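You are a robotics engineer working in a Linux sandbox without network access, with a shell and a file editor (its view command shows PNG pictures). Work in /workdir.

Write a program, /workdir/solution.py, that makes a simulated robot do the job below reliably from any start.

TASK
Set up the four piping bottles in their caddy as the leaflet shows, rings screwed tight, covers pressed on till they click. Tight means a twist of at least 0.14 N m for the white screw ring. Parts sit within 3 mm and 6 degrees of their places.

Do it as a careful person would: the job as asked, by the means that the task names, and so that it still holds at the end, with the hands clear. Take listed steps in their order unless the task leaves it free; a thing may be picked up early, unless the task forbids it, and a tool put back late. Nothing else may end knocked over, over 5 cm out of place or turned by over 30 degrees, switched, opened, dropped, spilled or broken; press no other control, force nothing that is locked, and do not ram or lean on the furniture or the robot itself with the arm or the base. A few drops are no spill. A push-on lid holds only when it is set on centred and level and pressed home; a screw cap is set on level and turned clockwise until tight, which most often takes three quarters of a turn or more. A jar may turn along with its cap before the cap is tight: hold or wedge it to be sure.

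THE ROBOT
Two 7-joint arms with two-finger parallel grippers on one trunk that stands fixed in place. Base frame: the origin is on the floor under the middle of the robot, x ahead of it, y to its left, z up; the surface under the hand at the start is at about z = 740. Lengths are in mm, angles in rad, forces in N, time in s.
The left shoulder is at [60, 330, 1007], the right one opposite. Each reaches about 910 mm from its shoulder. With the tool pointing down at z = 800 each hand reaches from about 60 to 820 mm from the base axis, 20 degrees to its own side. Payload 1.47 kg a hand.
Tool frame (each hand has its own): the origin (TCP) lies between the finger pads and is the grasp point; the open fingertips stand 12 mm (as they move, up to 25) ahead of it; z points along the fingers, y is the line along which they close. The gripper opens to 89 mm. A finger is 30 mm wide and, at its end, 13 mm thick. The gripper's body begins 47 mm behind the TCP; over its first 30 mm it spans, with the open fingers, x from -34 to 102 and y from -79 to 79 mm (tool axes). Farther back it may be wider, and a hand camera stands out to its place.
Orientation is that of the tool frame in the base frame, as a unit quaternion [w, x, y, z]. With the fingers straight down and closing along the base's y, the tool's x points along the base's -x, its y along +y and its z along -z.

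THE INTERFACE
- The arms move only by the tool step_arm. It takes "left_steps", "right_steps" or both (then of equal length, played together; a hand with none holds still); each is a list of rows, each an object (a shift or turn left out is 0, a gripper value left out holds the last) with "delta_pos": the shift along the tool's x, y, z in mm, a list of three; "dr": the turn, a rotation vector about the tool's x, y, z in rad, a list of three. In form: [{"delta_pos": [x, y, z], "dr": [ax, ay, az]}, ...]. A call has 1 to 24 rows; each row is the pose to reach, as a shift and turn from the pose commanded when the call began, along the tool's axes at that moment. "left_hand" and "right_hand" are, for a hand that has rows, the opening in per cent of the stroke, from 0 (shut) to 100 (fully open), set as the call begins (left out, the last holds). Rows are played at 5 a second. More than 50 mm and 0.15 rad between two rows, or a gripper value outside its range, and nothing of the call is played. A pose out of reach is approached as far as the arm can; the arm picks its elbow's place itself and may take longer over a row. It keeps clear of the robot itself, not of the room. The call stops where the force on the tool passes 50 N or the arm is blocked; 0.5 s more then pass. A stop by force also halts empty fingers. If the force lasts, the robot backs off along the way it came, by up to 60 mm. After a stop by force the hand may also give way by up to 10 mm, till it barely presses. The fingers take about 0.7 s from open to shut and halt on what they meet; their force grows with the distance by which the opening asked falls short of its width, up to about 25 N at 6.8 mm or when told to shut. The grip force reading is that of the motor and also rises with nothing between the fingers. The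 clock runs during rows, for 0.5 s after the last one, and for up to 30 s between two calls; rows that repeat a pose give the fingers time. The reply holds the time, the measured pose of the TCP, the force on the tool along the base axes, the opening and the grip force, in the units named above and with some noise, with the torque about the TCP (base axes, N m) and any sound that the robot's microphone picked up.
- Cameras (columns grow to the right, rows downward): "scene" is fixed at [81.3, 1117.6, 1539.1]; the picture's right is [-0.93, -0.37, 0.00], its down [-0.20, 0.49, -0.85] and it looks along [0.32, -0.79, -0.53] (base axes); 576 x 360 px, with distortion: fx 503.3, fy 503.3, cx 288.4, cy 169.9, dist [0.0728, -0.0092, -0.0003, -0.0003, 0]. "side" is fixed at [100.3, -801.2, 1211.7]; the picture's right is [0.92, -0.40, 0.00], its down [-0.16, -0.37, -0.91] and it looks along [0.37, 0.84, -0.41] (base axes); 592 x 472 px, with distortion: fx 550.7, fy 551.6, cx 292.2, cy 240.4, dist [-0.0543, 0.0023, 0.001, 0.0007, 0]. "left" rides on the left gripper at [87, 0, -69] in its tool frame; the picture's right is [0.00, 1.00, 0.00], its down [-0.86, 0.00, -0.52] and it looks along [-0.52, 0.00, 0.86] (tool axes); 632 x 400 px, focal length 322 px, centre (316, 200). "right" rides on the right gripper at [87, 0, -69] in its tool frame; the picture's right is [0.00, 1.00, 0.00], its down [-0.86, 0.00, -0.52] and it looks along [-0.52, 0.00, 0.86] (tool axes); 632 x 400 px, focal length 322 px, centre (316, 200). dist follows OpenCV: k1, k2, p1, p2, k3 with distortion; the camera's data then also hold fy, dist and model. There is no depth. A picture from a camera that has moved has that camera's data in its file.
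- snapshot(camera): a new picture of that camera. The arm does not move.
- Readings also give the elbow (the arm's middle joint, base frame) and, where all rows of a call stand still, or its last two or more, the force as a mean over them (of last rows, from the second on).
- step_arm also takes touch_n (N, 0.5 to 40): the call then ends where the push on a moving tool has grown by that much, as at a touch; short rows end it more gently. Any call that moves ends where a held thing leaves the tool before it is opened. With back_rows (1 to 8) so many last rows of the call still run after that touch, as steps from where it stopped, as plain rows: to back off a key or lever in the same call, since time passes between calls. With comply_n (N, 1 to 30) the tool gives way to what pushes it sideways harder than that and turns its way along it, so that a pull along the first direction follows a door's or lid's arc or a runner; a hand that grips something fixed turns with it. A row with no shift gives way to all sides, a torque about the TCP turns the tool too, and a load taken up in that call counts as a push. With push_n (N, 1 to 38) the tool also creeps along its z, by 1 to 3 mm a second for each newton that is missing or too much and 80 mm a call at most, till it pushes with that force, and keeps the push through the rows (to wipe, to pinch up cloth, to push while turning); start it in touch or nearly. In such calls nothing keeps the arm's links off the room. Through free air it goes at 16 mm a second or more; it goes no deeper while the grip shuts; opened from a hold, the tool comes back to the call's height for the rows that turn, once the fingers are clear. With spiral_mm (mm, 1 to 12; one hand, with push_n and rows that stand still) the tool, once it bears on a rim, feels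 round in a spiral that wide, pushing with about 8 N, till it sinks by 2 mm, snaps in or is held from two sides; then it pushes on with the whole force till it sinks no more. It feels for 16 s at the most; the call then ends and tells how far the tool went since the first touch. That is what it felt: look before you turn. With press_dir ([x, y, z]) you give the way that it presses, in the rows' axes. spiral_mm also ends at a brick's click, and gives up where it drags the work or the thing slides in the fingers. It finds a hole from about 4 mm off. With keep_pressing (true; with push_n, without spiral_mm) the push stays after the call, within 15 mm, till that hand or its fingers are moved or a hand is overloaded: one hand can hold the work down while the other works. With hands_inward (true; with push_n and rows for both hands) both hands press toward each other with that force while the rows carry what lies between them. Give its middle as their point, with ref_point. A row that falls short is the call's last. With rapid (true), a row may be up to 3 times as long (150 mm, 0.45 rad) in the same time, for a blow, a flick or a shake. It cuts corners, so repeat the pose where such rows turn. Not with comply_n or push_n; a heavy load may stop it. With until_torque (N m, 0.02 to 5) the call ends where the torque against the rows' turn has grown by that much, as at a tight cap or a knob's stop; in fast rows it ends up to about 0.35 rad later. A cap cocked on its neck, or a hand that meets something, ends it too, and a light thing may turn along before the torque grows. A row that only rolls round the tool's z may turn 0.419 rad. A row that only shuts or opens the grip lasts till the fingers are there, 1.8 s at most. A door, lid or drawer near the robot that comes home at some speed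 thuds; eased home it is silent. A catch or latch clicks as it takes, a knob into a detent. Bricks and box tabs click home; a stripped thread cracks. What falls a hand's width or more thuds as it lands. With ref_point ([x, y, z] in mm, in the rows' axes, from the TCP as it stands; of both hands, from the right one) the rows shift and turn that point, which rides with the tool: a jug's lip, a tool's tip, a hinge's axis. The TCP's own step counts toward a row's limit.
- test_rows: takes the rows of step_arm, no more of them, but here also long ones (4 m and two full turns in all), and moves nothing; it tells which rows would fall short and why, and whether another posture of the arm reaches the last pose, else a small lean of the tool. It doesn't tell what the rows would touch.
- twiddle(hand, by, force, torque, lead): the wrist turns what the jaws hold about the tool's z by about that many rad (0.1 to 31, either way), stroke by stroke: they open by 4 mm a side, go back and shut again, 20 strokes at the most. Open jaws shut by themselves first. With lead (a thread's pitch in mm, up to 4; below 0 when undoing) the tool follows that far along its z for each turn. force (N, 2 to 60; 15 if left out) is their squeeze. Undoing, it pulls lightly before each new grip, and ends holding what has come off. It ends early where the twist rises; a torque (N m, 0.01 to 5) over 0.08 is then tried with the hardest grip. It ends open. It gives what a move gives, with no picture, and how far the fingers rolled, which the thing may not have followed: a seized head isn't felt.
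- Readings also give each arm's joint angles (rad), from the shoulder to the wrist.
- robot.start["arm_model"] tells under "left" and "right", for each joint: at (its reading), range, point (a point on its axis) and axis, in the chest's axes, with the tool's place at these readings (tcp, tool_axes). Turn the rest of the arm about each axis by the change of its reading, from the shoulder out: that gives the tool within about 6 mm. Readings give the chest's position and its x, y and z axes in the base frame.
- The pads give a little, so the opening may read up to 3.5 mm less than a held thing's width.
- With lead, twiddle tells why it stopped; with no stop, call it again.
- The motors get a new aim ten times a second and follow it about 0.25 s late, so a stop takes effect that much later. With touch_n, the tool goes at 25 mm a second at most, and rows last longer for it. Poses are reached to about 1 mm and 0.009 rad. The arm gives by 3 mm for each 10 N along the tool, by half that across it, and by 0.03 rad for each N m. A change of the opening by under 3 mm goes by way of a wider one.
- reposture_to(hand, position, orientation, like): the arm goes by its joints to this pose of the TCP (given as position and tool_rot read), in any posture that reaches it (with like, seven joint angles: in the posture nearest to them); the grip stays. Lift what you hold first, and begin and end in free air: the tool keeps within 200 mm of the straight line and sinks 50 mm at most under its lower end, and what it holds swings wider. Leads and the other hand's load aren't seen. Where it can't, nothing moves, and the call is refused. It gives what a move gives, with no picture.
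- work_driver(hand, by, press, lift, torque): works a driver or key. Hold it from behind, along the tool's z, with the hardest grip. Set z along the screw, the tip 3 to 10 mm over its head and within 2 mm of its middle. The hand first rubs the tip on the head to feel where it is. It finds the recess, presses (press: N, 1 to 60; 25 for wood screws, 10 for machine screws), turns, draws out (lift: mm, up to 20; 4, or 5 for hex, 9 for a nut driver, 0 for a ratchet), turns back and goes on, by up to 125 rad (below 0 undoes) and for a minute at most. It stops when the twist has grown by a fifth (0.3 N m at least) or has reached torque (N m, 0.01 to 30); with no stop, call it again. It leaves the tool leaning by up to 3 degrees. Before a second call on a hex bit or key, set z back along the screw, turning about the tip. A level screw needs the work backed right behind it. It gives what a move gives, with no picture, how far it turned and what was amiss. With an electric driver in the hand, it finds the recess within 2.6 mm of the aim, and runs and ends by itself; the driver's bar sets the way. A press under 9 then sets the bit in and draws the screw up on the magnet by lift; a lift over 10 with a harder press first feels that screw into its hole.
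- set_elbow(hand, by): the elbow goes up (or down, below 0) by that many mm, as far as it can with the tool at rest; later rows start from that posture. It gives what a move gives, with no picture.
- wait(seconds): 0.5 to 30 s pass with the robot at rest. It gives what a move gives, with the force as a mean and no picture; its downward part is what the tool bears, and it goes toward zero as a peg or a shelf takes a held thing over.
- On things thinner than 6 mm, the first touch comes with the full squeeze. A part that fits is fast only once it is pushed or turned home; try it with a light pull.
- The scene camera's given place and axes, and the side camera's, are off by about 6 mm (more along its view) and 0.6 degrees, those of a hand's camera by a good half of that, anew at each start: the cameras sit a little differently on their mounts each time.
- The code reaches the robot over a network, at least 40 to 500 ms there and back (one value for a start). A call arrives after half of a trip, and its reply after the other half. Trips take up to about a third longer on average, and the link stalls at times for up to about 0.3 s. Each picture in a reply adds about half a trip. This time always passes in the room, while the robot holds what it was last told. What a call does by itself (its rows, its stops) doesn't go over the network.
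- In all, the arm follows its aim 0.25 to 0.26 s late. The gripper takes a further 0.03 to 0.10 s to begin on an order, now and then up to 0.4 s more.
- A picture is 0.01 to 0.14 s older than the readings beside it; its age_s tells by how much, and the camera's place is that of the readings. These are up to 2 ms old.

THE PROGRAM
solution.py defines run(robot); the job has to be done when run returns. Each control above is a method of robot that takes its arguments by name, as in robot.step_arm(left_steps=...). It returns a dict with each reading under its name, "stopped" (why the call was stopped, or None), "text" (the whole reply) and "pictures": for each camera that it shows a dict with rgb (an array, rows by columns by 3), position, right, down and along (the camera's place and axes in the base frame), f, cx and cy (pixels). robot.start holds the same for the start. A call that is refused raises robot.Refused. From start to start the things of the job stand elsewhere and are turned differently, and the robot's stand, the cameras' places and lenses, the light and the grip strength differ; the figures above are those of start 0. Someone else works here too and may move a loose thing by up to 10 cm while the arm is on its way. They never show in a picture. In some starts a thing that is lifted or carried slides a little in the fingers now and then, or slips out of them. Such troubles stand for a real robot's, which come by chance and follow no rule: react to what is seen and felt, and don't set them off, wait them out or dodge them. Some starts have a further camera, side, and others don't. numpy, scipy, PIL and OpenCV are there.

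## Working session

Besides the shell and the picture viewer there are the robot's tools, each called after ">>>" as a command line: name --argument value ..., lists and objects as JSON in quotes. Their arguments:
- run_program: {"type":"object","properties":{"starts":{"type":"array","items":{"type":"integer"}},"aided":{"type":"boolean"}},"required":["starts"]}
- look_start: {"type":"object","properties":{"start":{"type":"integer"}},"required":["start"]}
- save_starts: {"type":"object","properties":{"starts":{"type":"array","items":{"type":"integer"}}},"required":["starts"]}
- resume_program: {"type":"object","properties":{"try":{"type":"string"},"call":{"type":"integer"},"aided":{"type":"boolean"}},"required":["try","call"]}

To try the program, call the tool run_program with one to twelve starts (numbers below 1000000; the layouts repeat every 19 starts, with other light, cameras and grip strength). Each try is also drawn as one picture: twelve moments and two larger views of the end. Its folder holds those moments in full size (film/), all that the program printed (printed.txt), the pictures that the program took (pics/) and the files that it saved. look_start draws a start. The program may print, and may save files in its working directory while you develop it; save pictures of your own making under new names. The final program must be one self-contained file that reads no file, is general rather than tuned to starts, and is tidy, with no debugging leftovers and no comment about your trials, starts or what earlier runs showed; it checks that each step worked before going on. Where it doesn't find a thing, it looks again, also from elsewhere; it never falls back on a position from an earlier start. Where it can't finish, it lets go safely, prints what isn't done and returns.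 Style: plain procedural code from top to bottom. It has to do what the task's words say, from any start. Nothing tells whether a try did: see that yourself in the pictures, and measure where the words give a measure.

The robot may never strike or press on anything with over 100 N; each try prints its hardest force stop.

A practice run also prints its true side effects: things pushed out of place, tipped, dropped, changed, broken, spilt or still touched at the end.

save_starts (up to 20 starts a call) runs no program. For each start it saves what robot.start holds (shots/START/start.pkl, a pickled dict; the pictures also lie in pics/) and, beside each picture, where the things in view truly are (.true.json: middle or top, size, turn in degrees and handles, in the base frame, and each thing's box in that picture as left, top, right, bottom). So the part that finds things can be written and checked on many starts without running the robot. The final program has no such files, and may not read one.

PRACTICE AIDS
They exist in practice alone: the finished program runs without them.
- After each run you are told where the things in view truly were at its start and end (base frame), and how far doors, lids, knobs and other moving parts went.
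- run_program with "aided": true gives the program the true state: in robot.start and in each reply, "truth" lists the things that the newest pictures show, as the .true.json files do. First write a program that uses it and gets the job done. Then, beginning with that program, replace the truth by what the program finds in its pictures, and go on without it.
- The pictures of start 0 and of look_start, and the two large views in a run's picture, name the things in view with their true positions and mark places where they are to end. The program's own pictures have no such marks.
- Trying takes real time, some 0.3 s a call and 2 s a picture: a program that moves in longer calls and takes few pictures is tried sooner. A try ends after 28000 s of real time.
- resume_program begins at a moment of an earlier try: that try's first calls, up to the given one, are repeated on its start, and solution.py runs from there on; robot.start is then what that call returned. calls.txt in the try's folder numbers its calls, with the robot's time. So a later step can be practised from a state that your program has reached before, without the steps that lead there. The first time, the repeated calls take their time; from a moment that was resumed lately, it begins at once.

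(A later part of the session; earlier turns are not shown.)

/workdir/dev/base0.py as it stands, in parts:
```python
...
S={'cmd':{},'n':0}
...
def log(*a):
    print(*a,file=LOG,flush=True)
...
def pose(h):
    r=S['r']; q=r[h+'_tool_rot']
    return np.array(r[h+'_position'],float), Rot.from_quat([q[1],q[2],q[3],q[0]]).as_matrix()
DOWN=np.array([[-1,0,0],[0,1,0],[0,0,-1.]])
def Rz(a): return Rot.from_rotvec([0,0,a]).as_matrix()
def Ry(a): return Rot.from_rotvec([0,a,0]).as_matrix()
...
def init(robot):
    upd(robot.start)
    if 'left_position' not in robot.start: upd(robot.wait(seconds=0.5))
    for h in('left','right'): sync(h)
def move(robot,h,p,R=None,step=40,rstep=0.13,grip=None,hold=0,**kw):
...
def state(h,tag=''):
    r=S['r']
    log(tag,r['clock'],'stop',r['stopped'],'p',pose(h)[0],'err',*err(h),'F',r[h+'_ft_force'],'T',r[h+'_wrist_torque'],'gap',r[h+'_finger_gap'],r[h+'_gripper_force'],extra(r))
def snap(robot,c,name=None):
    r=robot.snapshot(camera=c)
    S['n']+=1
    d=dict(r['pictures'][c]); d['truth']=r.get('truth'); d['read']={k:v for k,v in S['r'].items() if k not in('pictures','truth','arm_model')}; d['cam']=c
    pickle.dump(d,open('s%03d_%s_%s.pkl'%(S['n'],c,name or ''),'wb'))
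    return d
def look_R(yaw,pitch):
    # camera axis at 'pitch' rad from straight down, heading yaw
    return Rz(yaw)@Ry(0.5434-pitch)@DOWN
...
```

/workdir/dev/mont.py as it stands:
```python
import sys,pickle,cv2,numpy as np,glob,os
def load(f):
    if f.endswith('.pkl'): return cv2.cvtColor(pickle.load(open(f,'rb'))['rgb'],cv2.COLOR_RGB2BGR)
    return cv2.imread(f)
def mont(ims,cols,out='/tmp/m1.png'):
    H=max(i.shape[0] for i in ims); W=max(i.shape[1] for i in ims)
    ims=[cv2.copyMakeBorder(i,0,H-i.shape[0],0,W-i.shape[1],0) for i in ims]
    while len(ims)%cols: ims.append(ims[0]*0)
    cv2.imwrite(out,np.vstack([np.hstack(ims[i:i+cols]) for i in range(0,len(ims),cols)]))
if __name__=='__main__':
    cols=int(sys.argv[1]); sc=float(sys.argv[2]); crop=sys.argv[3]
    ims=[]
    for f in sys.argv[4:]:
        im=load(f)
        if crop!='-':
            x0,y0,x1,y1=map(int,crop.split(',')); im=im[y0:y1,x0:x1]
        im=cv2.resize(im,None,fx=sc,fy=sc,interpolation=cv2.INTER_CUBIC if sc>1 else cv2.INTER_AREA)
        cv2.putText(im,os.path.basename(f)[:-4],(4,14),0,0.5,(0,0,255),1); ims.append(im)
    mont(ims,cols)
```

>>> run_program --starts '[19,20,21,22,23,24,25,26,27,28]' --aided true

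```text
start 19: the program ran to its end; ended at 43 s after 40 calls; force stops 0; side effects: none; picture: runs/006_start19/film.png
truly, at the start (base frame, mm): bottle caddy middle [404.0, 111.0, 761.0], turned 89.0 degrees; toffee bottle middle [638.0, -55.0, 798.0], turned -138.0 degrees; steel star nozzle middle [665.0, -273.0, 748.0], turned -171.0 degrees; chocolate bottle middle [418.0, 433.0, 798.0], turned -113.0 degrees; steel star nozzle middle [438.0, -309.0, 760.0], turned 25.0 degrees; raspberry bottle middle [642.0, 140.0, 798.0], turned 156.0 degrees; steel star nozzle middle [325.0, -17.0, 756.0], turned 9.0 degrees; pistachio bottle middle [350.0, 327.0, 798.0], turned 94.0 degrees; steel star nozzle middle [567.0, 22.0, 756.0], turned 61.0 degrees; white screw ring middle [362.0, -95.0, 749.0], turned 80.0 degrees; orange tip cover middle [439.0, -90.0, 757.0], turned -10.0 degrees; white screw ring middle [486.0, -18.0, 749.0], turned -172.0 degrees; brown tip cover middle [665.0, -188.0, 757.0], turned -26.0 degrees; white screw ring middle [447.0, -377.0, 749.0], turned -179.0 degrees; pink tip cover middle [592.0, -378.0, 757.0], turned -92.0 degrees; white screw ring middle [569.0, -77.0, 749.0], turned -115.0 degrees
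truly, at the end (base frame, mm): bottle caddy middle [404.0, 111.0, 761.0], turned 89.0 degrees; toffee bottle middle [638.0, -55.0, 798.0], turned -138.0 degrees; steel star nozzle middle [665.0, -273.0, 748.0], turned -171.0 degrees; chocolate bottle middle [418.0, 433.0, 798.0], turned -113.0 degrees; steel star nozzle middle [438.0, -309.0, 760.0], turned 25.0 degrees; raspberry bottle middle [642.0, 140.0, 798.0], turned 156.0 degrees; steel star nozzle middle [325.0, -17.0, 756.0], turned 9.0 degrees; pistachio bottle middle [350.0, 327.0, 798.0], turned 94.0 degrees; steel star nozzle middle [567.0, 22.0, 756.0], turned 61.0 degrees; white screw ring middle [362.0, -95.0, 749.0], turned 80.0 degrees; orange tip cover middle [439.0, -90.0, 757.0], turned -10.0 degrees; white screw ring middle [486.0, -18.0, 749.0], turned -172.0 degrees; brown tip cover middle [665.0, -188.0, 757.0], turned -26.0 degrees; white screw ring middle [447.0, -377.0, 749.0], turned -179.0 degrees; pink tip cover middle [592.0, -378.0, 757.0], turned -92.0 degrees; white screw ring middle [569.0, -77.0, 749.0], turned -115.0 degrees

start 20: the program ran to its end; ended at 50 s after 40 calls; force stops 0; side effects: none; picture: runs/006_start20/film.png
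truly, at the start (base frame, mm): bottle caddy middle [450.0, 140.0, 761.0], turned 73.0 degrees; toffee bottle middle [454.0, -133.0, 798.0], turned -175.0 degrees; steel star nozzle middle [593.0, -203.0, 756.0], turned 86.0 degrees; chocolate bottle middle [664.0, 91.0, 798.0], turned -163.0 degrees; steel star nozzle middle [589.0, -158.0, 756.0], turned 152.0 degrees; raspberry bottle middle [589.0, -1.0, 798.0], turned 16.0 degrees; steel star nozzle middle [488.0, -295.0, 752.0], turned -57.0 degrees; pistachio bottle middle [667.0, 229.0, 798.0], turned -64.0 degrees; steel star nozzle middle [422.0, -373.0, 760.0], turned -170.0 degrees; white screw ring middle [431.0, -53.0, 749.0], turned -2.0 degrees; orange tip cover middle [564.0, -68.0, 757.0], turned -153.0 degrees; white screw ring middle [748.0, -354.0, 749.0], turned 149.0 degrees; brown tip cover middle [623.0, -74.0, 757.0], turned 162.0 degrees; white screw ring middle [469.0, -492.0, 749.0], turned 141.0 degrees; pink tip cover middle [789.0, -416.0, 757.0], turned 98.0 degrees; white screw ring middle [375.0, -138.0, 749.0], turned -103.0 degrees
truly, at the end (base frame, mm): bottle caddy middle [450.0, 140.0, 761.0], turned 73.0 degrees; toffee bottle middle [454.0, -133.0, 798.0], turned -175.0 degrees; steel star nozzle middle [593.0, -203.0, 756.0], turned 86.0 degrees; chocolate bottle middle [664.0, 91.0, 798.0], turned -163.0 degrees; steel star nozzle middle [589.0, -158.0, 756.0], turned 152.0 degrees; raspberry bottle middle [589.0, -1.0, 798.0], turned 16.0 degrees; steel star nozzle middle [488.0, -295.0, 752.0], turned -57.0 degrees; pistachio bottle middle [667.0, 229.0, 798.0], turned -64.0 degrees; steel star nozzle middle [422.0, -373.0, 760.0], turned -170.0 degrees; white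 screw ring middle [431.0, -53.0, 749.0], turned -2.0 degrees; orange tip cover middle [564.0, -68.0, 757.0], turned -153.0 degrees; white screw ring middle [748.0, -354.0, 749.0], turned 149.0 degrees; brown tip cover middle [623.0, -74.0, 757.0], turned 162.0 degrees; white screw ring middle [469.0, -492.0, 749.0], turned 141.0 degrees; pink tip cover middle [789.0, -416.0, 757.0], turned 98.0 degrees; white screw ring middle [375.0, -138.0, 749.0], turned -103.0 degrees

start 21: the program ran to its end; ended at 49 s after 40 calls; force stops 0; side effects: none; picture: runs/006_start21/film.png
truly, at the start (base frame, mm): bottle caddy middle [449.0, -35.0, 761.0], turned -87.0 degrees; toffee bottle middle [547.0, -105.0, 798.0], turned 131.0 degrees; steel star nozzle middle [530.0, -328.0, 760.0], turned -156.0 degrees; chocolate bottle middle [595.0, 136.0, 798.0], turned 115.0 degrees; steel star nozzle middle [363.0, -140.0, 756.0], turned 127.0 degrees; raspberry bottle middle [630.0, 10.0, 798.0], turned 95.0 degrees; steel star nozzle middle [690.0, -65.0, 756.0], turned -153.0 degrees; pistachio bottle middle [545.0, 63.0, 798.0], turned 3.0 degrees; steel star nozzle middle [512.0, -245.0, 760.0], turned 121.0 degrees; white screw ring middle [441.0, -291.0, 753.0], turned -64.0 degrees; orange tip cover middle [632.0, -111.0, 757.0], turned -97.0 degrees; white screw ring middle [738.0, -400.0, 749.0], turned -125.0 degrees; brown tip cover middle [633.0, -60.0, 757.0], turned 97.0 degrees; white screw ring middle [521.0, -491.0, 749.0], turned -101.0 degrees; pink tip cover middle [667.0, -186.0, 757.0], turned 77.0 degrees; white screw ring middle [496.0, -403.0, 753.0], turned -94.0 degrees
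truly, at the end (base frame, mm): bottle caddy middle [449.0, -35.0, 761.0], turned -87.0 degrees; toffee bottle middle [547.0, -105.0, 798.0], turned 131.0 degrees; steel star nozzle middle [530.0, -328.0, 760.0], turned -156.0 degrees; chocolate bottle middle [595.0, 136.0, 798.0], turned 115.0 degrees; steel star nozzle middle [363.0, -140.0, 756.0], turned 127.0 degrees; raspberry bottle middle [630.0, 10.0, 798.0], turned 95.0 degrees; steel star nozzle middle [690.0, -65.0, 756.0], turned -153.0 degrees; pistachio bottle middle [545.0, 63.0, 798.0], turned 3.0 degrees; steel star nozzle middle [512.0, -245.0, 760.0], turned 121.0 degrees; white screw ring middle [441.0, -291.0, 753.0], turned -64.0 degrees; orange tip cover middle [632.0, -111.0, 757.0], turned -97.0 degrees; white screw ring middle [738.0, -400.0, 749.0], turned -125.0 degrees; brown tip cover middle [633.0, -60.0, 757.0], turned 97.0 degrees; white screw ring middle [521.0, -491.0, 749.0], turned -101.0 degrees; pink tip cover middle [667.0, -186.0, 757.0], turned 77.0 degrees; white screw ring middle [496.0, -403.0, 753.0], turned -94.0 degrees

start 22: the program ran to its end; ended at 49 s after 40 calls; force stops 0; side effects: none; picture: runs/006_start22/film.png
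truly, at the start (base frame, mm): bottle caddy middle [530.0, 92.0, 761.0], turned -1.0 degrees; toffee bottle middle [652.0, -167.0, 798.0], turned -110.0 degrees; steel star nozzle middle [442.0, -339.0, 760.0], turned -19.0 degrees; chocolate bottle middle [708.0, 246.0, 798.0], turned 174.0 degrees; steel star nozzle middle [376.0, -98.0, 756.0], turned 71.0 degrees; raspberry bottle middle [417.0, 181.0, 798.0], turned -171.0 degrees; steel star nozzle middle [511.0, 17.0, 756.0], turned -86.0 degrees; pistachio bottle middle [546.0, 317.0, 798.0], turned -113.0 degrees; steel star nozzle middle [487.0, -472.0, 748.0], turned -128.0 degrees; white screw ring middle [468.0, -44.0, 749.0], turned -58.0 degrees; orange tip cover middle [370.0, -258.0, 757.0], turned 47.0 degrees; white screw ring middle [630.0, -302.0, 753.0], turned 27.0 degrees; brown tip cover middle [627.0, -105.0, 757.0], turned 138.0 degrees; white screw ring middle [366.0, -337.0, 749.0], turned -34.0 degrees; pink tip cover middle [713.0, -129.0, 757.0], turned 147.0 degrees; white screw ring middle [495.0, -172.0, 749.0], turned 158.0 degrees
truly, at the end (base frame, mm): bottle caddy middle [530.0, 92.0, 761.0], turned -1.0 degrees; toffee bottle middle [652.0, -167.0, 798.0], turned -110.0 degrees; steel star nozzle middle [442.0, -339.0, 760.0], turned -19.0 degrees; chocolate bottle middle [708.0, 246.0, 798.0], turned 174.0 degrees; steel star nozzle middle [376.0, -98.0, 756.0], turned 71.0 degrees; raspberry bottle middle [417.0, 181.0, 798.0], turned -171.0 degrees; steel star nozzle middle [511.0, 17.0, 756.0], turned -86.0 degrees; pistachio bottle middle [546.0, 317.0, 798.0], turned -113.0 degrees; steel star nozzle middle [487.0, -472.0, 748.0], turned -128.0 degrees; white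 screw ring middle [468.0, -44.0, 749.0], turned -58.0 degrees; orange tip cover middle [370.0, -258.0, 757.0], turned 47.0 degrees; white screw ring middle [630.0, -302.0, 753.0], turned 27.0 degrees; brown tip cover middle [627.0, -105.0, 757.0], turned 138.0 degrees; white screw ring middle [366.0, -337.0, 749.0], turned -34.0 degrees; pink tip cover middle [713.0, -129.0, 757.0], turned 147.0 degrees; white screw ring middle [495.0, -172.0, 749.0], turned 158.0 degrees

start 23: the program ran to its end; ended at 51 s after 40 calls; force stops 0; side effects: none; picture: runs/006_start23/film.png
truly, at the start (base frame, mm): bottle caddy middle [494.0, 98.0, 761.0], turned -68.0 degrees; toffee bottle middle [570.0, 294.0, 798.0], turned 11.0 degrees; steel star nozzle middle [514.0, -165.0, 756.0], turned -165.0 degrees; chocolate bottle middle [676.0, 278.0, 798.0], turned -26.0 degrees; steel star nozzle middle [561.0, -385.0, 760.0], turned 110.0 degrees; raspberry bottle middle [667.0, 118.0, 798.0], turned 97.0 degrees; steel star nozzle middle [628.0, -102.0, 756.0], turned 81.0 degrees; pistachio bottle middle [736.0, 72.0, 798.0], turned -64.0 degrees; steel star nozzle middle [662.0, -57.0, 756.0], turned -106.0 degrees; white screw ring middle [489.0, -262.0, 753.0], turned -134.0 degrees; orange tip cover middle [515.0, -102.0, 757.0], turned 69.0 degrees; white screw ring middle [727.0, -118.0, 749.0], turned 88.0 degrees; brown tip cover middle [447.0, -143.0, 757.0], turned 115.0 degrees; white screw ring middle [510.0, -486.0, 749.0], turned 155.0 degrees; pink tip cover middle [816.0, -365.0, 757.0], turned 160.0 degrees; white screw ring middle [621.0, -318.0, 753.0], turned 55.0 degrees
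truly, at the end (base frame, mm): bottle caddy middle [494.0, 98.0, 761.0], turned -68.0 degrees; toffee bottle middle [570.0, 294.0, 798.0], turned 11.0 degrees; steel star nozzle middle [514.0, -165.0, 756.0], turned -165.0 degrees; chocolate bottle middle [676.0, 278.0, 798.0], turned -26.0 degrees; steel star nozzle middle [561.0, -385.0, 760.0], turned 110.0 degrees; raspberry bottle middle [667.0, 118.0, 798.0], turned 97.0 degrees; steel star nozzle middle [628.0, -102.0, 756.0], turned 81.0 degrees; pistachio bottle middle [736.0, 72.0, 798.0], turned -64.0 degrees; steel star nozzle middle [662.0, -57.0, 756.0], turned -106.0 degrees; white screw ring middle [489.0, -262.0, 753.0], turned -134.0 degrees; orange tip cover middle [515.0, -102.0, 757.0], turned 69.0 degrees; white screw ring middle [727.0, -118.0, 749.0], turned 88.0 degrees; brown tip cover middle [447.0, -143.0, 757.0], turned 115.0 degrees; white screw ring middle [510.0, -486.0, 749.0], turned 155.0 degrees; pink tip cover middle [816.0, -365.0, 757.0], turned 160.0 degrees; white screw ring middle [621.0, -318.0, 753.0], turned 55.0 degrees

start 24: the program ran to its end; ended at 55 s after 40 calls; force stops 0; side effects: none; picture: runs/006_start24/film.png
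truly, at the start (base frame, mm): bottle caddy middle [428.0, -59.0, 761.0], turned -86.0 degrees; toffee bottle middle [546.0, -110.0, 798.0], turned 38.0 degrees; steel star nozzle middle [627.0, -387.0, 760.0], turned -144.0 degrees; chocolate bottle middle [707.0, 50.0, 798.0], turned 143.0 degrees; steel star nozzle middle [623.0, -94.0, 756.0], turned -6.0 degrees; raspberry bottle middle [596.0, 49.0, 798.0], turned 96.0 degrees; steel star nozzle middle [707.0, -142.0, 756.0], turned -150.0 degrees; pistachio bottle middle [537.0, 169.0, 798.0], turned 42.0 degrees; steel star nozzle middle [551.0, -214.0, 756.0], turned -28.0 degrees; white screw ring middle [504.0, -408.0, 753.0], turned -43.0 degrees; orange tip cover middle [354.0, -296.0, 757.0], turned -79.0 degrees; white screw ring middle [353.0, -367.0, 749.0], turned 0.0 degrees; brown tip cover middle [699.0, -347.0, 757.0], turned -174.0 degrees; white screw ring middle [626.0, -437.0, 753.0], turned 8.0 degrees; pink tip cover middle [450.0, -304.0, 761.0], turned 14.0 degrees; white screw ring middle [452.0, -528.0, 749.0], turned -41.0 degrees
truly, at the end (base frame, mm): bottle caddy middle [428.0, -59.0, 761.0], turned -86.0 degrees; toffee bottle middle [546.0, -110.0, 798.0], turned 38.0 degrees; steel star nozzle middle [627.0, -387.0, 760.0], turned -144.0 degrees; chocolate bottle middle [707.0, 50.0, 798.0], turned 143.0 degrees; steel star nozzle middle [623.0, -94.0, 756.0], turned -6.0 degrees; raspberry bottle middle [596.0, 49.0, 798.0], turned 96.0 degrees; steel star nozzle middle [707.0, -142.0, 756.0], turned -150.0 degrees; pistachio bottle middle [537.0, 169.0, 798.0], turned 42.0 degrees; steel star nozzle middle [551.0, -214.0, 756.0], turned -28.0 degrees; white screw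 ring middle [504.0, -408.0, 753.0], turned -43.0 degrees; orange tip cover middle [354.0, -296.0, 757.0], turned -79.0 degrees; white screw ring middle [353.0, -367.0, 749.0], turned 0.0 degrees; brown tip cover middle [699.0, -347.0, 757.0], turned -174.0 degrees; white screw ring middle [626.0, -437.0, 753.0], turned 8.0 degrees; pink tip cover middle [450.0, -304.0, 761.0], turned 14.0 degrees; white screw ring middle [452.0, -528.0, 749.0], turned -41.0 degrees

start 25: the program ran to its end; ended at 48 s after 39 calls; force stops 0; side effects: none; picture: runs/006_start25/film.png
truly, at the start (base frame, mm): bottle caddy middle [364.0, 64.0, 761.0], turned 121.0 degrees; toffee bottle middle [420.0, -141.0, 798.0], turned -133.0 degrees; steel star nozzle middle [619.0, -448.0, 756.0], turned -63.0 degrees; chocolate bottle middle [546.0, -4.0, 798.0], turned 59.0 degrees; steel star nozzle middle [371.0, -602.0, 753.0], turned 49.0 degrees; raspberry bottle middle [520.0, -176.0, 798.0], turned -40.0 degrees; steel star nozzle middle [565.0, -106.0, 756.0], turned -162.0 degrees; pistachio bottle middle [521.0, 145.0, 798.0], turned -111.0 degrees; steel star nozzle middle [425.0, -202.0, 756.0], turned 80.0 degrees; white screw ring middle [341.0, -409.0, 753.0], turned -105.0 degrees; orange tip cover middle [614.0, -321.0, 757.0], turned 18.0 degrees; white screw ring middle [262.0, -143.0, 749.0], turned -9.0 degrees; brown tip cover middle [622.0, -167.0, 757.0], turned 131.0 degrees; white screw ring middle [279.0, -334.0, 749.0], turned 56.0 degrees; pink tip cover middle [318.0, -507.0, 757.0], turned 37.0 degrees; white screw ring middle [298.0, -224.0, 749.0], turned 50.0 degrees
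truly, at the end (base frame, mm): bottle caddy middle [364.0, 64.0, 761.0], turned 121.0 degrees; toffee bottle middle [420.0, -141.0, 798.0], turned -133.0 degrees; steel star nozzle middle [619.0, -448.0, 756.0], turned -63.0 degrees; chocolate bottle middle [546.0, -4.0, 798.0], turned 59.0 degrees; steel star nozzle middle [371.0, -602.0, 753.0], turned 49.0 degrees; raspberry bottle middle [520.0, -176.0, 798.0], turned -40.0 degrees; steel star nozzle middle [565.0, -106.0, 756.0], turned -162.0 degrees; pistachio bottle middle [521.0, 145.0, 798.0], turned -111.0 degrees; steel star nozzle middle [425.0, -202.0, 756.0], turned 80.0 degrees; white screw ring middle [341.0, -409.0, 753.0], turned -105.0 degrees; orange tip cover middle [614.0, -321.0, 757.0], turned 18.0 degrees; white screw ring middle [262.0, -143.0, 749.0], turned -9.0 degrees; brown tip cover middle [622.0, -167.0, 757.0], turned 131.0 degrees; white screw ring middle [279.0, -334.0, 749.0], turned 56.0 degrees; pink tip cover middle [318.0, -507.0, 757.0], turned 37.0 degrees; white screw ring middle [298.0, -224.0, 749.0], turned 50.0 degrees

start 26: the program ran to its end; ended at 49 s after 40 calls; force stops 0; side effects: none; picture: runs/006_start26/film.png
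truly, at the start (base frame, mm): bottle caddy middle [392.0, 229.0, 761.0], turned 56.0 degrees; toffee bottle middle [502.0, -1.0, 798.0], turned 10.0 degrees; steel star nozzle middle [315.0, 7.0, 756.0], turned -155.0 degrees; chocolate bottle middle [588.0, 153.0, 798.0], turned 94.0 degrees; steel star nozzle middle [297.0, -168.0, 756.0], turned -117.0 degrees; raspberry bottle middle [588.0, -100.0, 798.0], turned -120.0 degrees; steel star nozzle middle [566.0, 38.0, 756.0], turned 109.0 degrees; pistachio bottle middle [438.0, 38.0, 798.0], turned -2.0 degrees; steel star nozzle middle [360.0, -337.0, 760.0], turned -144.0 degrees; white screw ring middle [657.0, -279.0, 749.0], turned 41.0 degrees; orange tip cover middle [599.0, -264.0, 757.0], turned -91.0 degrees; white screw ring middle [257.0, 25.0, 749.0], turned -36.0 degrees; brown tip cover middle [595.0, -194.0, 757.0], turned 32.0 degrees; white screw ring middle [482.0, -82.0, 749.0], turned 38.0 degrees; pink tip cover middle [528.0, -453.0, 757.0], turned -170.0 degrees; white screw ring middle [279.0, -282.0, 749.0], turned 16.0 degrees
truly, at the end (base frame, mm): bottle caddy middle [392.0, 229.0, 761.0], turned 56.0 degrees; toffee bottle middle [502.0, -1.0, 798.0], turned 10.0 degrees; steel star nozzle middle [315.0, 7.0, 756.0], turned -155.0 degrees; chocolate bottle middle [588.0, 153.0, 798.0], turned 94.0 degrees; steel star nozzle middle [297.0, -168.0, 756.0], turned -117.0 degrees; raspberry bottle middle [588.0, -100.0, 798.0], turned -120.0 degrees; steel star nozzle middle [566.0, 38.0, 756.0], turned 109.0 degrees; pistachio bottle middle [438.0, 38.0, 798.0], turned -2.0 degrees; steel star nozzle middle [360.0, -337.0, 760.0], turned -144.0 degrees; white screw ring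 middle [657.0, -279.0, 749.0], turned 41.0 degrees; orange tip cover middle [599.0, -264.0, 757.0], turned -91.0 degrees; white screw ring middle [257.0, 25.0, 749.0], turned -36.0 degrees; brown tip cover middle [595.0, -194.0, 757.0], turned 32.0 degrees; white screw ring middle [482.0, -82.0, 749.0], turned 38.0 degrees; pink tip cover middle [528.0, -453.0, 757.0], turned -170.0 degrees; white screw ring middle [279.0, -282.0, 749.0], turned 16.0 degrees

start 27: the program ran to its end; ended at 46 s after 40 calls; force stops 0; side effects: none; picture: runs/006_start27/film.png
truly, at the start (base frame, mm): bottle caddy middle [403.0, 18.0, 761.0], turned -90.0 degrees; toffee bottle middle [552.0, 264.0, 798.0], turned 104.0 degrees; steel star nozzle middle [490.0, -10.0, 756.0], turned -115.0 degrees; chocolate bottle middle [450.0, 260.0, 798.0], turned 179.0 degrees; steel star nozzle middle [382.0, -162.0, 748.0], turned 72.0 degrees; raspberry bottle middle [315.0, -122.0, 798.0], turned 161.0 degrees; steel star nozzle middle [599.0, 23.0, 756.0], turned -32.0 degrees; pistachio bottle middle [719.0, 184.0, 798.0], turned 58.0 degrees; steel star nozzle middle [600.0, -455.0, 748.0], turned 2.0 degrees; white screw ring middle [703.0, -395.0, 749.0], turned 146.0 degrees; orange tip cover middle [572.0, -27.0, 757.0], turned 46.0 degrees; white screw ring middle [558.0, -352.0, 753.0], turned -178.0 degrees; brown tip cover middle [539.0, -429.0, 757.0], turned -64.0 degrees; white screw ring middle [325.0, -371.0, 749.0], turned 29.0 degrees; pink tip cover middle [411.0, -279.0, 761.0], turned -122.0 degrees; white screw ring middle [502.0, -98.0, 749.0], turned -67.0 degrees
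truly, at the end (base frame, mm): bottle caddy middle [403.0, 18.0, 761.0], turned -90.0 degrees; toffee bottle middle [552.0, 264.0, 798.0], turned 104.0 degrees; steel star nozzle middle [490.0, -10.0, 756.0], turned -115.0 degrees; chocolate bottle middle [450.0, 260.0, 798.0], turned 179.0 degrees; steel star nozzle middle [382.0, -162.0, 748.0], turned 72.0 degrees; raspberry bottle middle [315.0, -122.0, 798.0], turned 161.0 degrees; steel star nozzle middle [599.0, 23.0, 756.0], turned -32.0 degrees; pistachio bottle middle [719.0, 184.0, 798.0], turned 58.0 degrees; steel star nozzle middle [600.0, -455.0, 748.0], turned 2.0 degrees; white screw ring middle [703.0, -395.0, 749.0], turned 146.0 degrees; orange tip cover middle [572.0, -27.0, 757.0], turned 46.0 degrees; white screw ring middle [558.0, -352.0, 753.0], turned -178.0 degrees; brown tip cover middle [539.0, -429.0, 757.0], turned -64.0 degrees; white screw ring middle [325.0, -371.0, 749.0], turned 29.0 degrees; pink tip cover middle [411.0, -279.0, 761.0], turned -122.0 degrees; white screw ring middle [502.0, -98.0, 749.0], turned -67.0 degrees

start 28: the program ran to its end; ended at 47 s after 39 calls; force stops 0; side effects: none; picture: runs/006_start28/film.png
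truly, at the start (base frame, mm): bottle caddy middle [386.0, 22.0, 761.0], turned -99.0 degrees; toffee bottle middle [377.0, 227.0, 798.0], turned 135.0 degrees; steel star nozzle middle [513.0, -135.0, 756.0], turned -25.0 degrees; chocolate bottle middle [521.0, 182.0, 798.0], turned 120.0 degrees; steel star nozzle middle [564.0, -152.0, 756.0], turned -125.0 degrees; raspberry bottle middle [565.0, 289.0, 798.0], turned 177.0 degrees; steel star nozzle middle [669.0, -308.0, 756.0], turned 25.0 degrees; pistachio bottle middle [526.0, 20.0, 798.0], turned 48.0 degrees; steel star nozzle middle [535.0, 93.0, 756.0], turned -68.0 degrees; white screw ring middle [700.0, -410.0, 749.0], turned -26.0 degrees; orange tip cover middle [589.0, 7.0, 757.0], turned 117.0 degrees; white screw ring middle [643.0, -198.0, 749.0], turned -24.0 degrees; brown tip cover middle [397.0, -324.0, 761.0], turned 78.0 degrees; white screw ring middle [337.0, -394.0, 749.0], turned -21.0 degrees; pink tip cover middle [328.0, -310.0, 757.0], turned -38.0 degrees; white screw ring middle [476.0, -359.0, 753.0], turned 9.0 degrees
truly, at the end (base frame, mm): bottle caddy middle [386.0, 22.0, 761.0], turned -99.0 degrees; toffee bottle middle [377.0, 227.0, 798.0], turned 135.0 degrees; steel star nozzle middle [513.0, -135.0, 756.0], turned -25.0 degrees; chocolate bottle middle [521.0, 182.0, 798.0], turned 120.0 degrees; steel star nozzle middle [564.0, -152.0, 756.0], turned -125.0 degrees; raspberry bottle middle [565.0, 289.0, 798.0], turned 177.0 degrees; steel star nozzle middle [669.0, -308.0, 756.0], turned 25.0 degrees; pistachio bottle middle [526.0, 20.0, 798.0], turned 48.0 degrees; steel star nozzle middle [535.0, 93.0, 756.0], turned -68.0 degrees; white screw ring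 middle [700.0, -410.0, 749.0], turned -26.0 degrees; orange tip cover middle [589.0, 7.0, 757.0], turned 117.0 degrees; white screw ring middle [643.0, -198.0, 749.0], turned -24.0 degrees; brown tip cover middle [397.0, -324.0, 761.0], turned 78.0 degrees; white screw ring middle [337.0, -394.0, 749.0], turned -21.0 degrees; pink tip cover middle [328.0, -310.0, 757.0], turned -38.0 degrees; white screw ring middle [476.0, -359.0, 753.0], turned 9.0 degrees
```

```bash
cd /workdir; ls runs; grep -h -v "stop None" runs/*start2*/log.txt | cut -c1-300
```

```text
002_start0
003_start0
004_start0
005_start0
006_start19
006_start20
006_start21
006_start22
006_start23
006_start24
006_start25
006_start26
006_start27
006_start28
```

```bash
cd /workdir; cat > dev/tools.py <<'E'
import numpy as np, cv2, pickle, glob, json, os
from scipy.spatial.transform import Rotation as Rot
np.set_printoptions(precision=2,suppress=True,linewidth=200)
def loadrun(d,pat='s*.pkl'):
    return [pickle.load(open(f,'rb')) for f in sorted(glob.glob(d+'/'+pat))]
def proj(v,P):
    A=np.array([v['right'],v['down'],v['along']]); q=(np.asarray(P,float)-v['position'])@A.T
    return np.stack([v['cx']+v['f']*q[...,0]/q[...,2],v['cy']+v['f']*q[...,1]/q[...,2]],-1)
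def truth(s):
    th={}
    for f in glob.glob(f'/workdir/shots/{s%19}/pics/*.true.json'):
        for t in json.load(open(f))['things']: th[(t['name'],tuple(t['centre']))]=t
    return list(th.values())
E
cat > /tmp/o.py <<'E'
import sys; sys.path.insert(0,'dev')
from tools import *
from mont import mont
ims=[]
for s in range(19,29):
    vs=loadrun(f'runs/006_start{s}')
    X,Y=np.meshgrid(np.arange(950,150,-1.6),np.arange(700,-800,-1.6),indexing='ij')
    best=np.full(X.shape,1e9); out=np.zeros(X.shape+(3,),np.uint8)
    for v in vs:
        uv=proj(v,np.stack([X,Y,X*0+745],-1)).astype(np.float32)
        ok=(uv[...,0]>0)&(uv[...,0]<631)&(uv[...,1]>0)&((uv[...,1]<255)|((uv[...,1]<399)&(abs(uv[...,0]-316)<118)))
        d=np.hypot(X-v['position'][0]-60,Y-v['position'][1]); d[~ok]=2e9
        w=cv2.remap(v['rgb'],uv[...,0],uv[...,1],cv2.INTER_LINEAR)
        m=d<best; out[m]=w[m]; best[m]=d[m]
    out=out[...,::-1].copy(); cv2.putText(out,str(s),(10,30),0,1,(0,0,255),2); ims.append(out)
mont(ims[:8],2)
print([ (t['name']) for t in vs[3]['truth']])
E
python3 /tmp/o.py
```

```text
['bottle caddy', 'toffee bottle', 'steel star nozzle', 'chocolate bottle', 'steel star nozzle', 'raspberry bottle', 'steel star nozzle', 'pistachio bottle', 'steel star nozzle', 'white screw ring', 'orange tip cover', 'white screw ring', 'brown tip cover', 'white screw ring', 'pink tip cover', 'white screw ring']
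```

View /tmp/m1.png

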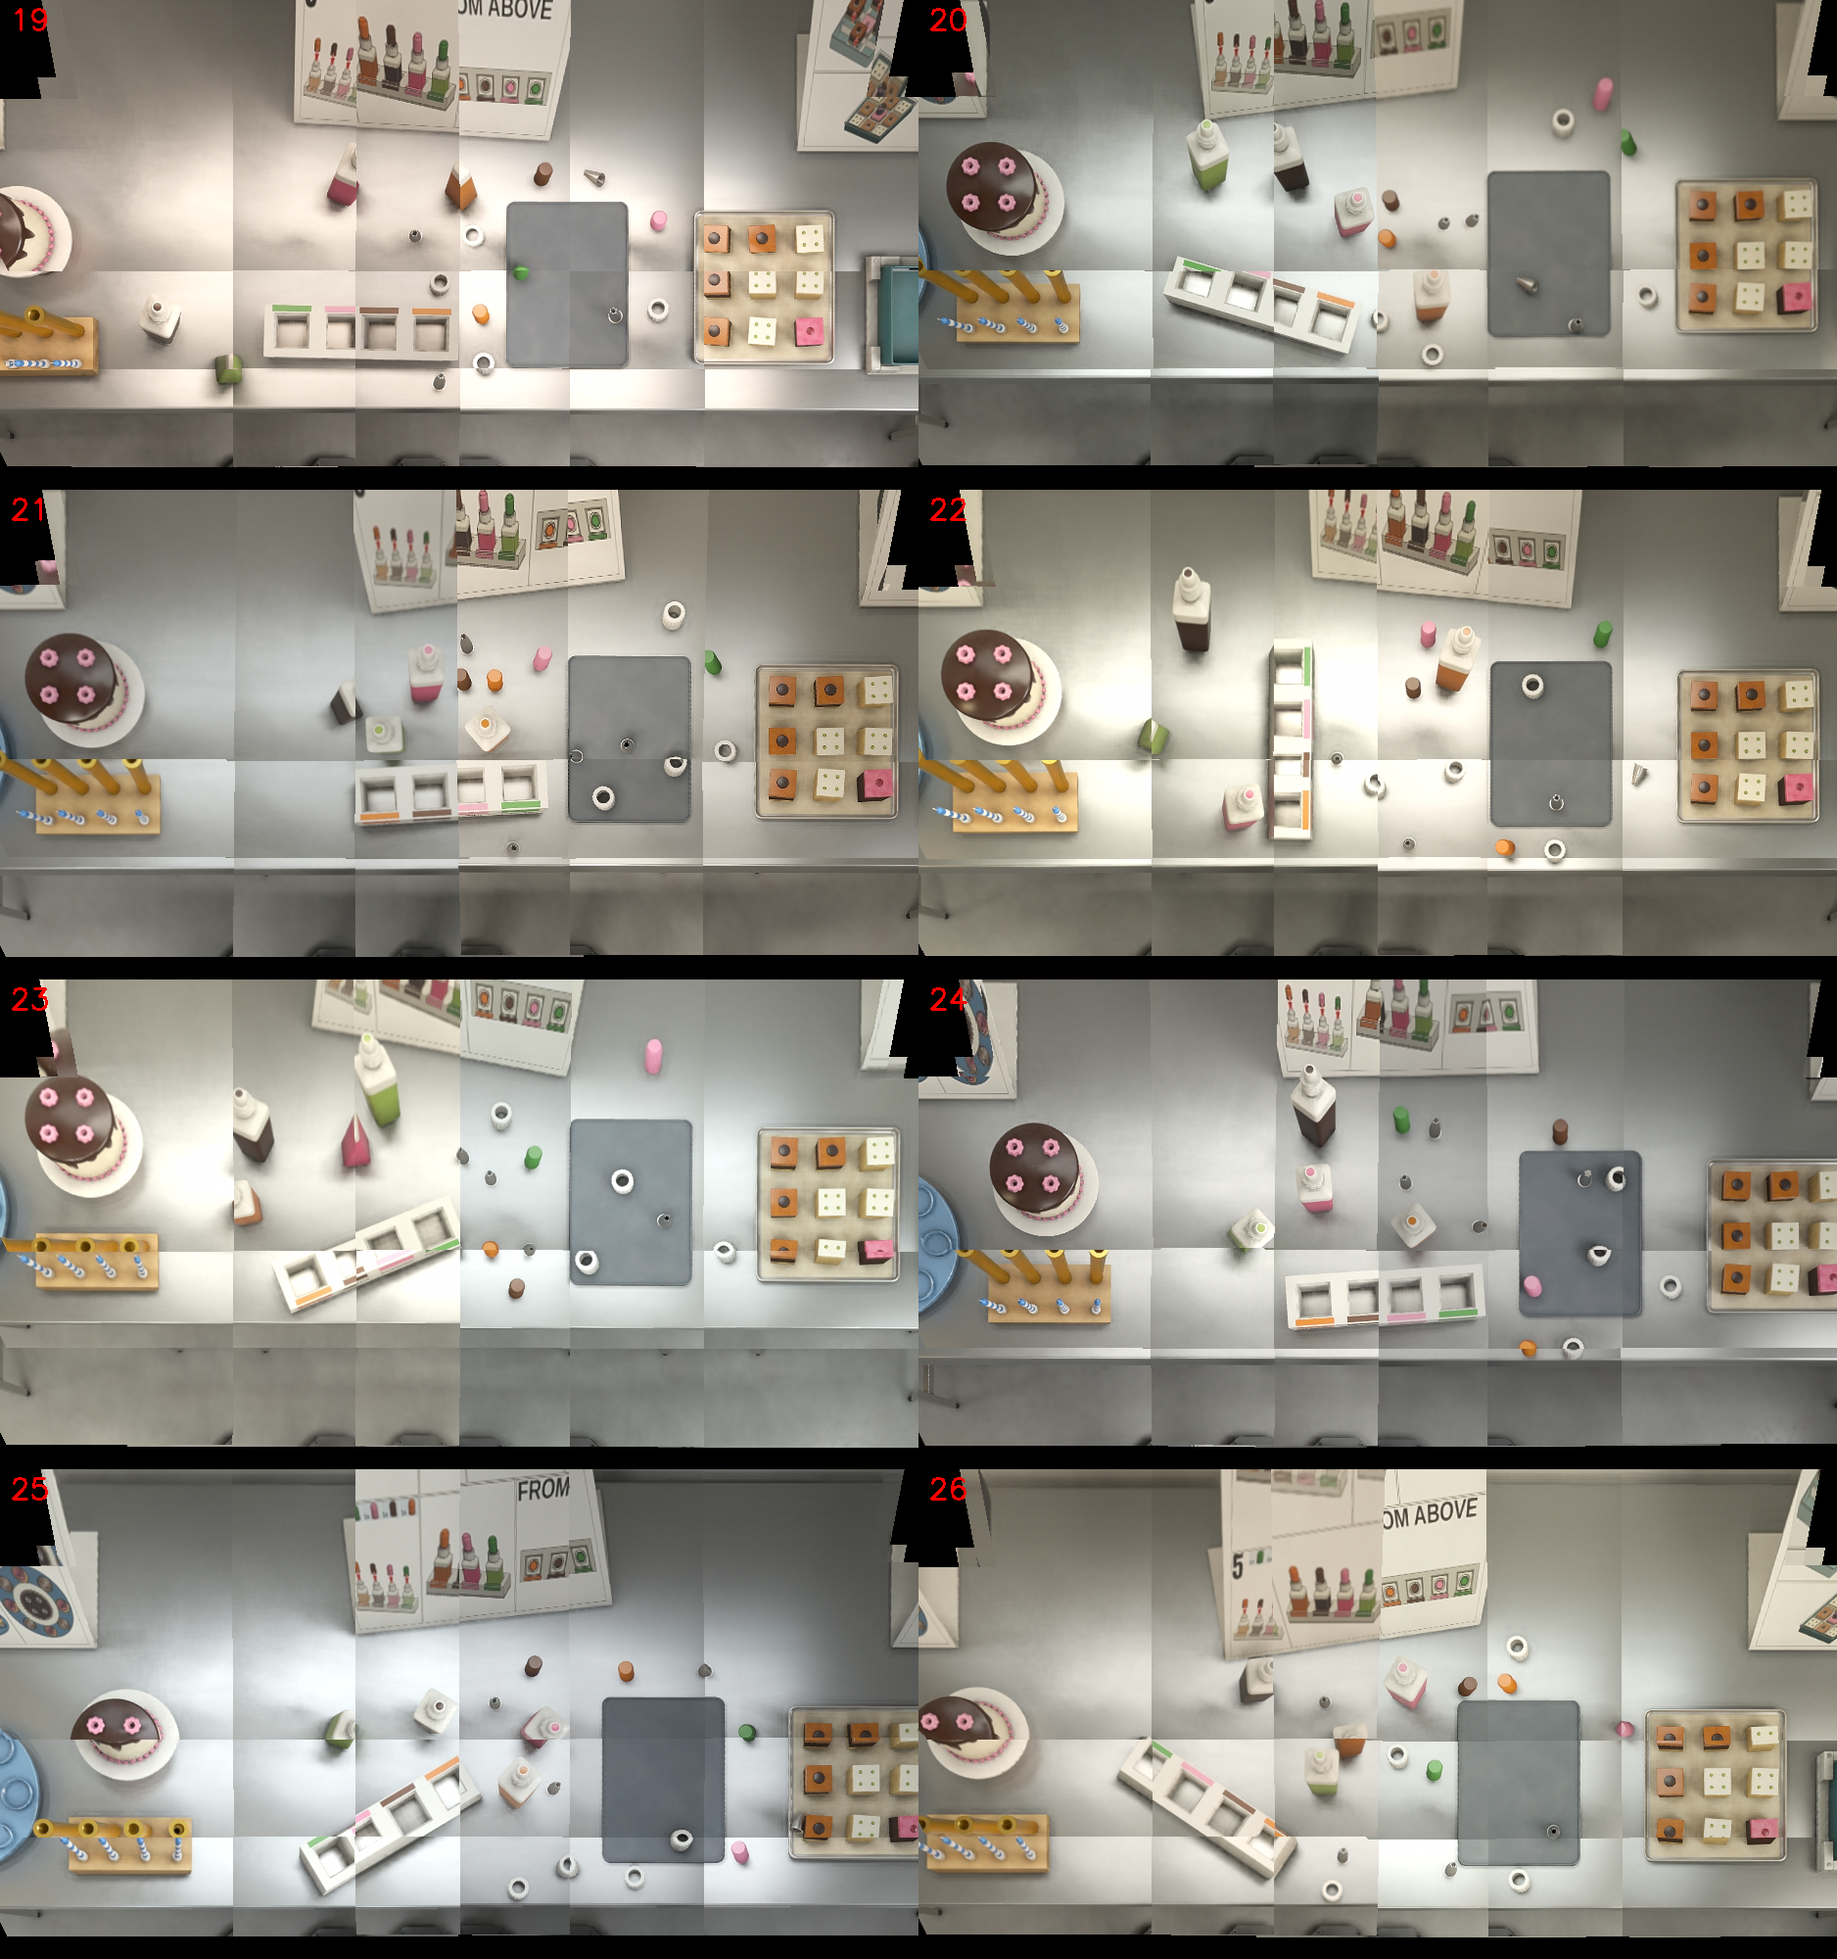

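```bash
cd /workdir; cat dev/base0.py > solution.py; cat >> solution.py <<'E'
def settle(robot,h,p,R,tol=0.7):
    for i in range(6):
        e=np.array(p,float)-pose(h)[0]
        if np.linalg.norm(e[:2])<tol and abs(e[2])<1.5: break
        move(robot,h,S['cmd'][h][0]+e*0.8,R)
def grip(robot,h,g):
    p,R=S['cmd'][h]; move(robot,h,p,R,grip=g,hold=3); state(h,'grip')
def run(robot):
    init(robot)
    PARK={'left':[300,480,1080],'right':[300,-480,1080]}
    move(robot,'right',PARK['right'],DOWN)
    for h,sg,c in (('left',1,[404,111,782]),('right',-1,[404,60,782])):
        for y,pitch,d in ((0,0.54,260),(0,0.3,200),(0.8,0.54,220),(1.57,0.54,220),(2.3,0.4,200),(3.1,0.54,220),(3.1,0.2,200),(1.57,0.7,250),(0,0.8,240)):
            R=look_R(sg*y,pitch); al=R@np.array([-0.517,0,0.856])
            p=np.array(c)-al*d-R@np.array([87,0,-69.]); p[2]=max(p[2],900)
            move(robot,h,p,R,hold=1); state(h); snap(robot,h,'cal')
        move(robot,h,PARK[h],DOWN)
    # left camera looks sideways (toward -y) at the right hand
    Rl=look_R(-np.pi/2+2*np.pi*0,np.pi/2)
    move(robot,'left',[450,300,1050],Rz(np.pi/2)@DOWN)
    Rl=Rz(np.pi/2)@Ry(0.5434+np.pi/2-0.0)@DOWN
    # tool pointing toward -y and down, camera on top
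    Rl=Rz(np.pi/2)@Ry(np.pi/2-0.5434+0.0)@DOWN
    Rl=Rz(np.pi/2)@Ry(np.pi/2+0.0)@DOWN
    log(Rl)
    move(robot,'left',[450,20,1000],Rz(np.pi/2)@Ry(0.8)@DOWN); state('left')
    move(robot,'left',[450,20,1000],Rl); state('left')
    for yaw in (0,-np.pi/2):
        move(robot,'right',[450,-150,1000],Rz(yaw)@DOWN); state('right')
        for g in (100,60,30,0):
            grip(robot,'right',g); snap(robot,'left','g%d'%g)
            if yaw==0: snap(robot,'right','g%d'%g)
    grip(robot,'right',100)
    move(robot,'right',[450,-300,1000],DOWN)
E
```

```text
(no output)
```

>>> run_program --starts '[0]' --aided true

```text
start 0: the program ran to its end; ended at 94 s after 66 calls; force stops 0; side effects: none; picture: runs/007_start0/film.png
truly, at the start (base frame, mm): bottle caddy middle [404.0, 111.0, 761.0], turned 89.0 degrees; toffee bottle middle [638.0, -55.0, 798.0], turned -138.0 degrees; steel star nozzle middle [665.0, -273.0, 748.0], turned -171.0 degrees; chocolate bottle middle [418.0, 433.0, 798.0], turned -113.0 degrees; steel star nozzle middle [438.0, -309.0, 760.0], turned 25.0 degrees; raspberry bottle middle [642.0, 140.0, 798.0], turned 156.0 degrees; steel star nozzle middle [325.0, -17.0, 756.0], turned 9.0 degrees; pistachio bottle middle [350.0, 327.0, 798.0], turned 94.0 degrees; steel star nozzle middle [567.0, 22.0, 756.0], turned 61.0 degrees; white screw ring middle [362.0, -95.0, 749.0], turned 80.0 degrees; orange tip cover middle [439.0, -90.0, 757.0], turned -10.0 degrees; white screw ring middle [486.0, -18.0, 749.0], turned -172.0 degrees; brown tip cover middle [665.0, -188.0, 757.0], turned -26.0 degrees; white screw ring middle [447.0, -377.0, 749.0], turned -179.0 degrees; pink tip cover middle [592.0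, -378.0, 757.0], turned -92.0 degrees; white screw ring middle [569.0, -77.0, 749.0], turned -115.0 degrees
truly, at the end (base frame, mm): bottle caddy middle [404.0, 111.0, 761.0], turned 89.0 degrees; toffee bottle middle [638.0, -55.0, 798.0], turned -138.0 degrees; steel star nozzle middle [665.0, -273.0, 748.0], turned -171.0 degrees; chocolate bottle middle [418.0, 433.0, 798.0], turned -113.0 degrees; steel star nozzle middle [438.0, -309.0, 760.0], turned 25.0 degrees; raspberry bottle middle [642.0, 140.0, 798.0], turned 156.0 degrees; steel star nozzle middle [325.0, -17.0, 756.0], turned 9.0 degrees; pistachio bottle middle [350.0, 327.0, 798.0], turned 94.0 degrees; steel star nozzle middle [567.0, 22.0, 756.0], turned 61.0 degrees; white screw ring middle [362.0, -95.0, 749.0], turned 80.0 degrees; orange tip cover middle [439.0, -90.0, 757.0], turned -10.0 degrees; white screw ring middle [486.0, -18.0, 749.0], turned -172.0 degrees; brown tip cover middle [665.0, -188.0, 757.0], turned -26.0 degrees; white screw ring middle [447.0, -377.0, 749.0], turned -179.0 degrees; pink tip cover middle [592.0, -378.0, 757.0], turned -92.0 degrees; white screw ring middle [569.0, -77.0, 749.0], turned -115.0 degrees
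```

```bash
cd /workdir; d=$(ls -d runs/* | tail -1); tail -22 $d/log.txt | cut -c1-200 | sed 's/F \[.*gap/gap/'; python3 dev/mont.py 4 0.75 - $d/s*_g*.pkl $d/s00[1469]*.pkl
```

```text
 39.2 stop None p [403.9  86.4 901.9] err [-0.08  0.07  0.49] [ 2.26 -0.    2.03] gap 88.9 0.0 ["right joints allow a turn about the tool's z of: [4.363, -2.26
 41.4 stop None p [404.5  62.4 899.9] err [-0.58  1.19 -0.1 ] [-0.03 -1.41  1.29] gap 88.9 0.0 ["right joints allow a turn about the tool's z of: [3.665, -2
 43.9 stop None p [429.1  61.4 901.4] err [-1.21  0.31 -0.01] [1.9  1.44 0.4 ] gap 88.9 0.1 ["right joints allow a turn about the tool's z of: [2.967, -3.665]"
 45.8 stop None p [385.1  60.1 901.9] err [0.05 0.89 1.9 ] [0.33 1.6  3.14] gap 88.9 0.1 ["right joints allow a turn about the tool's z of: [2.793, -4.189]"]
 49.5 stop None p [404.3 122.4 918. ] err [ 0.35 -1.95 -0.64] [-2.04 -2.93 -1.99] gap 88.9 0.1 ["right joints allow a turn about the tool's z of: [4.189, -2.443]"
 53.2 stop None p [332.8  59.9 904.9] err [-0.71 -0.1   0.34] [ 0.26 -6.26 -1.98] gap 88.9 0.1 ["right joints allow a turn about the tool's z of: [4.887, -1.
[[-0. -1. -0.]
 [-0.  0. -1.]
 [ 1.  0. -0.]]
 62.7 stop None p [ 449.2   22.3 1000.2] err [-0.8  2.3  0.2] [6.94 0.   0.  ] gap 88.9 0.1 ["left joints allow a turn about the tool's z of: [2.793, -4.712]"]
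 64.8 stop None p [ 449.8   20.9 1000.7] err [-0.2  0.9  0.7] [-1.  1.  1.] gap 88.9 0.0 ["left joints allow a turn about the tool's z of: [2.094, -5.585]"]
 67.4 stop None p [ 449.7 -149.2 1002.1] err [-0.3  0.8  2.1] [-2.  2. -6.] gap 88.9 0.0 ["right joints allow a turn about the tool's z of: [5.585, -1.222]"]
grip 68.9 stop None p [ 449.6 -149.1 1002.5] err [-0.4  0.9  2.5] [ 2. -2. -4.] gap 88.9 0.0 ["right joints allow a turn about the tool's z of: [5.585, -1.222
grip 71.5 stop None p [ 449.6 -149.1 1002.5] err [-0.4  0.9  2.5] [ 2. -2. -4.] gap 52.6 0.1 ["right joints allow a turn about the tool's z of: [5.585, -1.222
grip 73.7 stop None p [ 449.6 -149.2 1002.5] err [-0.4  0.8  2.5] [ 2. -2. -4.] gap 26.9 0.1 ["right joints allow a turn about the tool's z of: [5.585, -1.222
grip 75.8 stop None p [ 449.6 -149.1 1002.5] err [-0.4  0.9  2.5] [ 2. -2. -4.] gap 0.0 20.6 ["right joints allow a turn about the tool's z of: [5.585, -1.222]
 79.5 stop None p [ 450.2 -149.7 1000.7] err [0.2 0.3 0.7] [-4.24  1.41 -1.41] gap 0.0 20.6 ["right joints allow a turn about the tool's z of: [4.014, -2.793]"
grip 82.0 stop None p [ 450.5 -150.2 1000.5] err [ 0.5 -0.2  0.5] [-1.41  1.41 -1.41] gap 88.8 0.0 ["right joints allow a turn about the tool's z of: [4.014, -
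grip 84.1 stop None p [ 450.5 -150.2 1000.5] err [ 0.5 -0.2  0.5] [-1.41  1.41 -1.41] gap 53.4 0.1 ["right joints allow a turn about the tool's z of: [4.014, -2
grip 86.2 stop None p [ 450.5 -150.2 1000.5] err [ 0.5 -0.2  0.5] [-1.41  1.41 -1.41] gap 26.9 0.1 ["right joints allow a turn about the tool's z of: [4.014,
grip 88.3 stop None p [ 450.5 -150.2 1000.5] err [ 0.5 -0.2  0.5] [-1.41  1.41 -1.41] gap 0.0 20.4 ["right joints allow a turn about the tool's z of: [4.014, -
grip 90.5 stop None p [ 450.5 -150.2 1000.5] err [ 0.5 -0.2  0.5] [-1.41  1.41 -1.41] gap 88.5 0.0 ["right joints allow a turn about the tool's z of: [4.014, -2.
```

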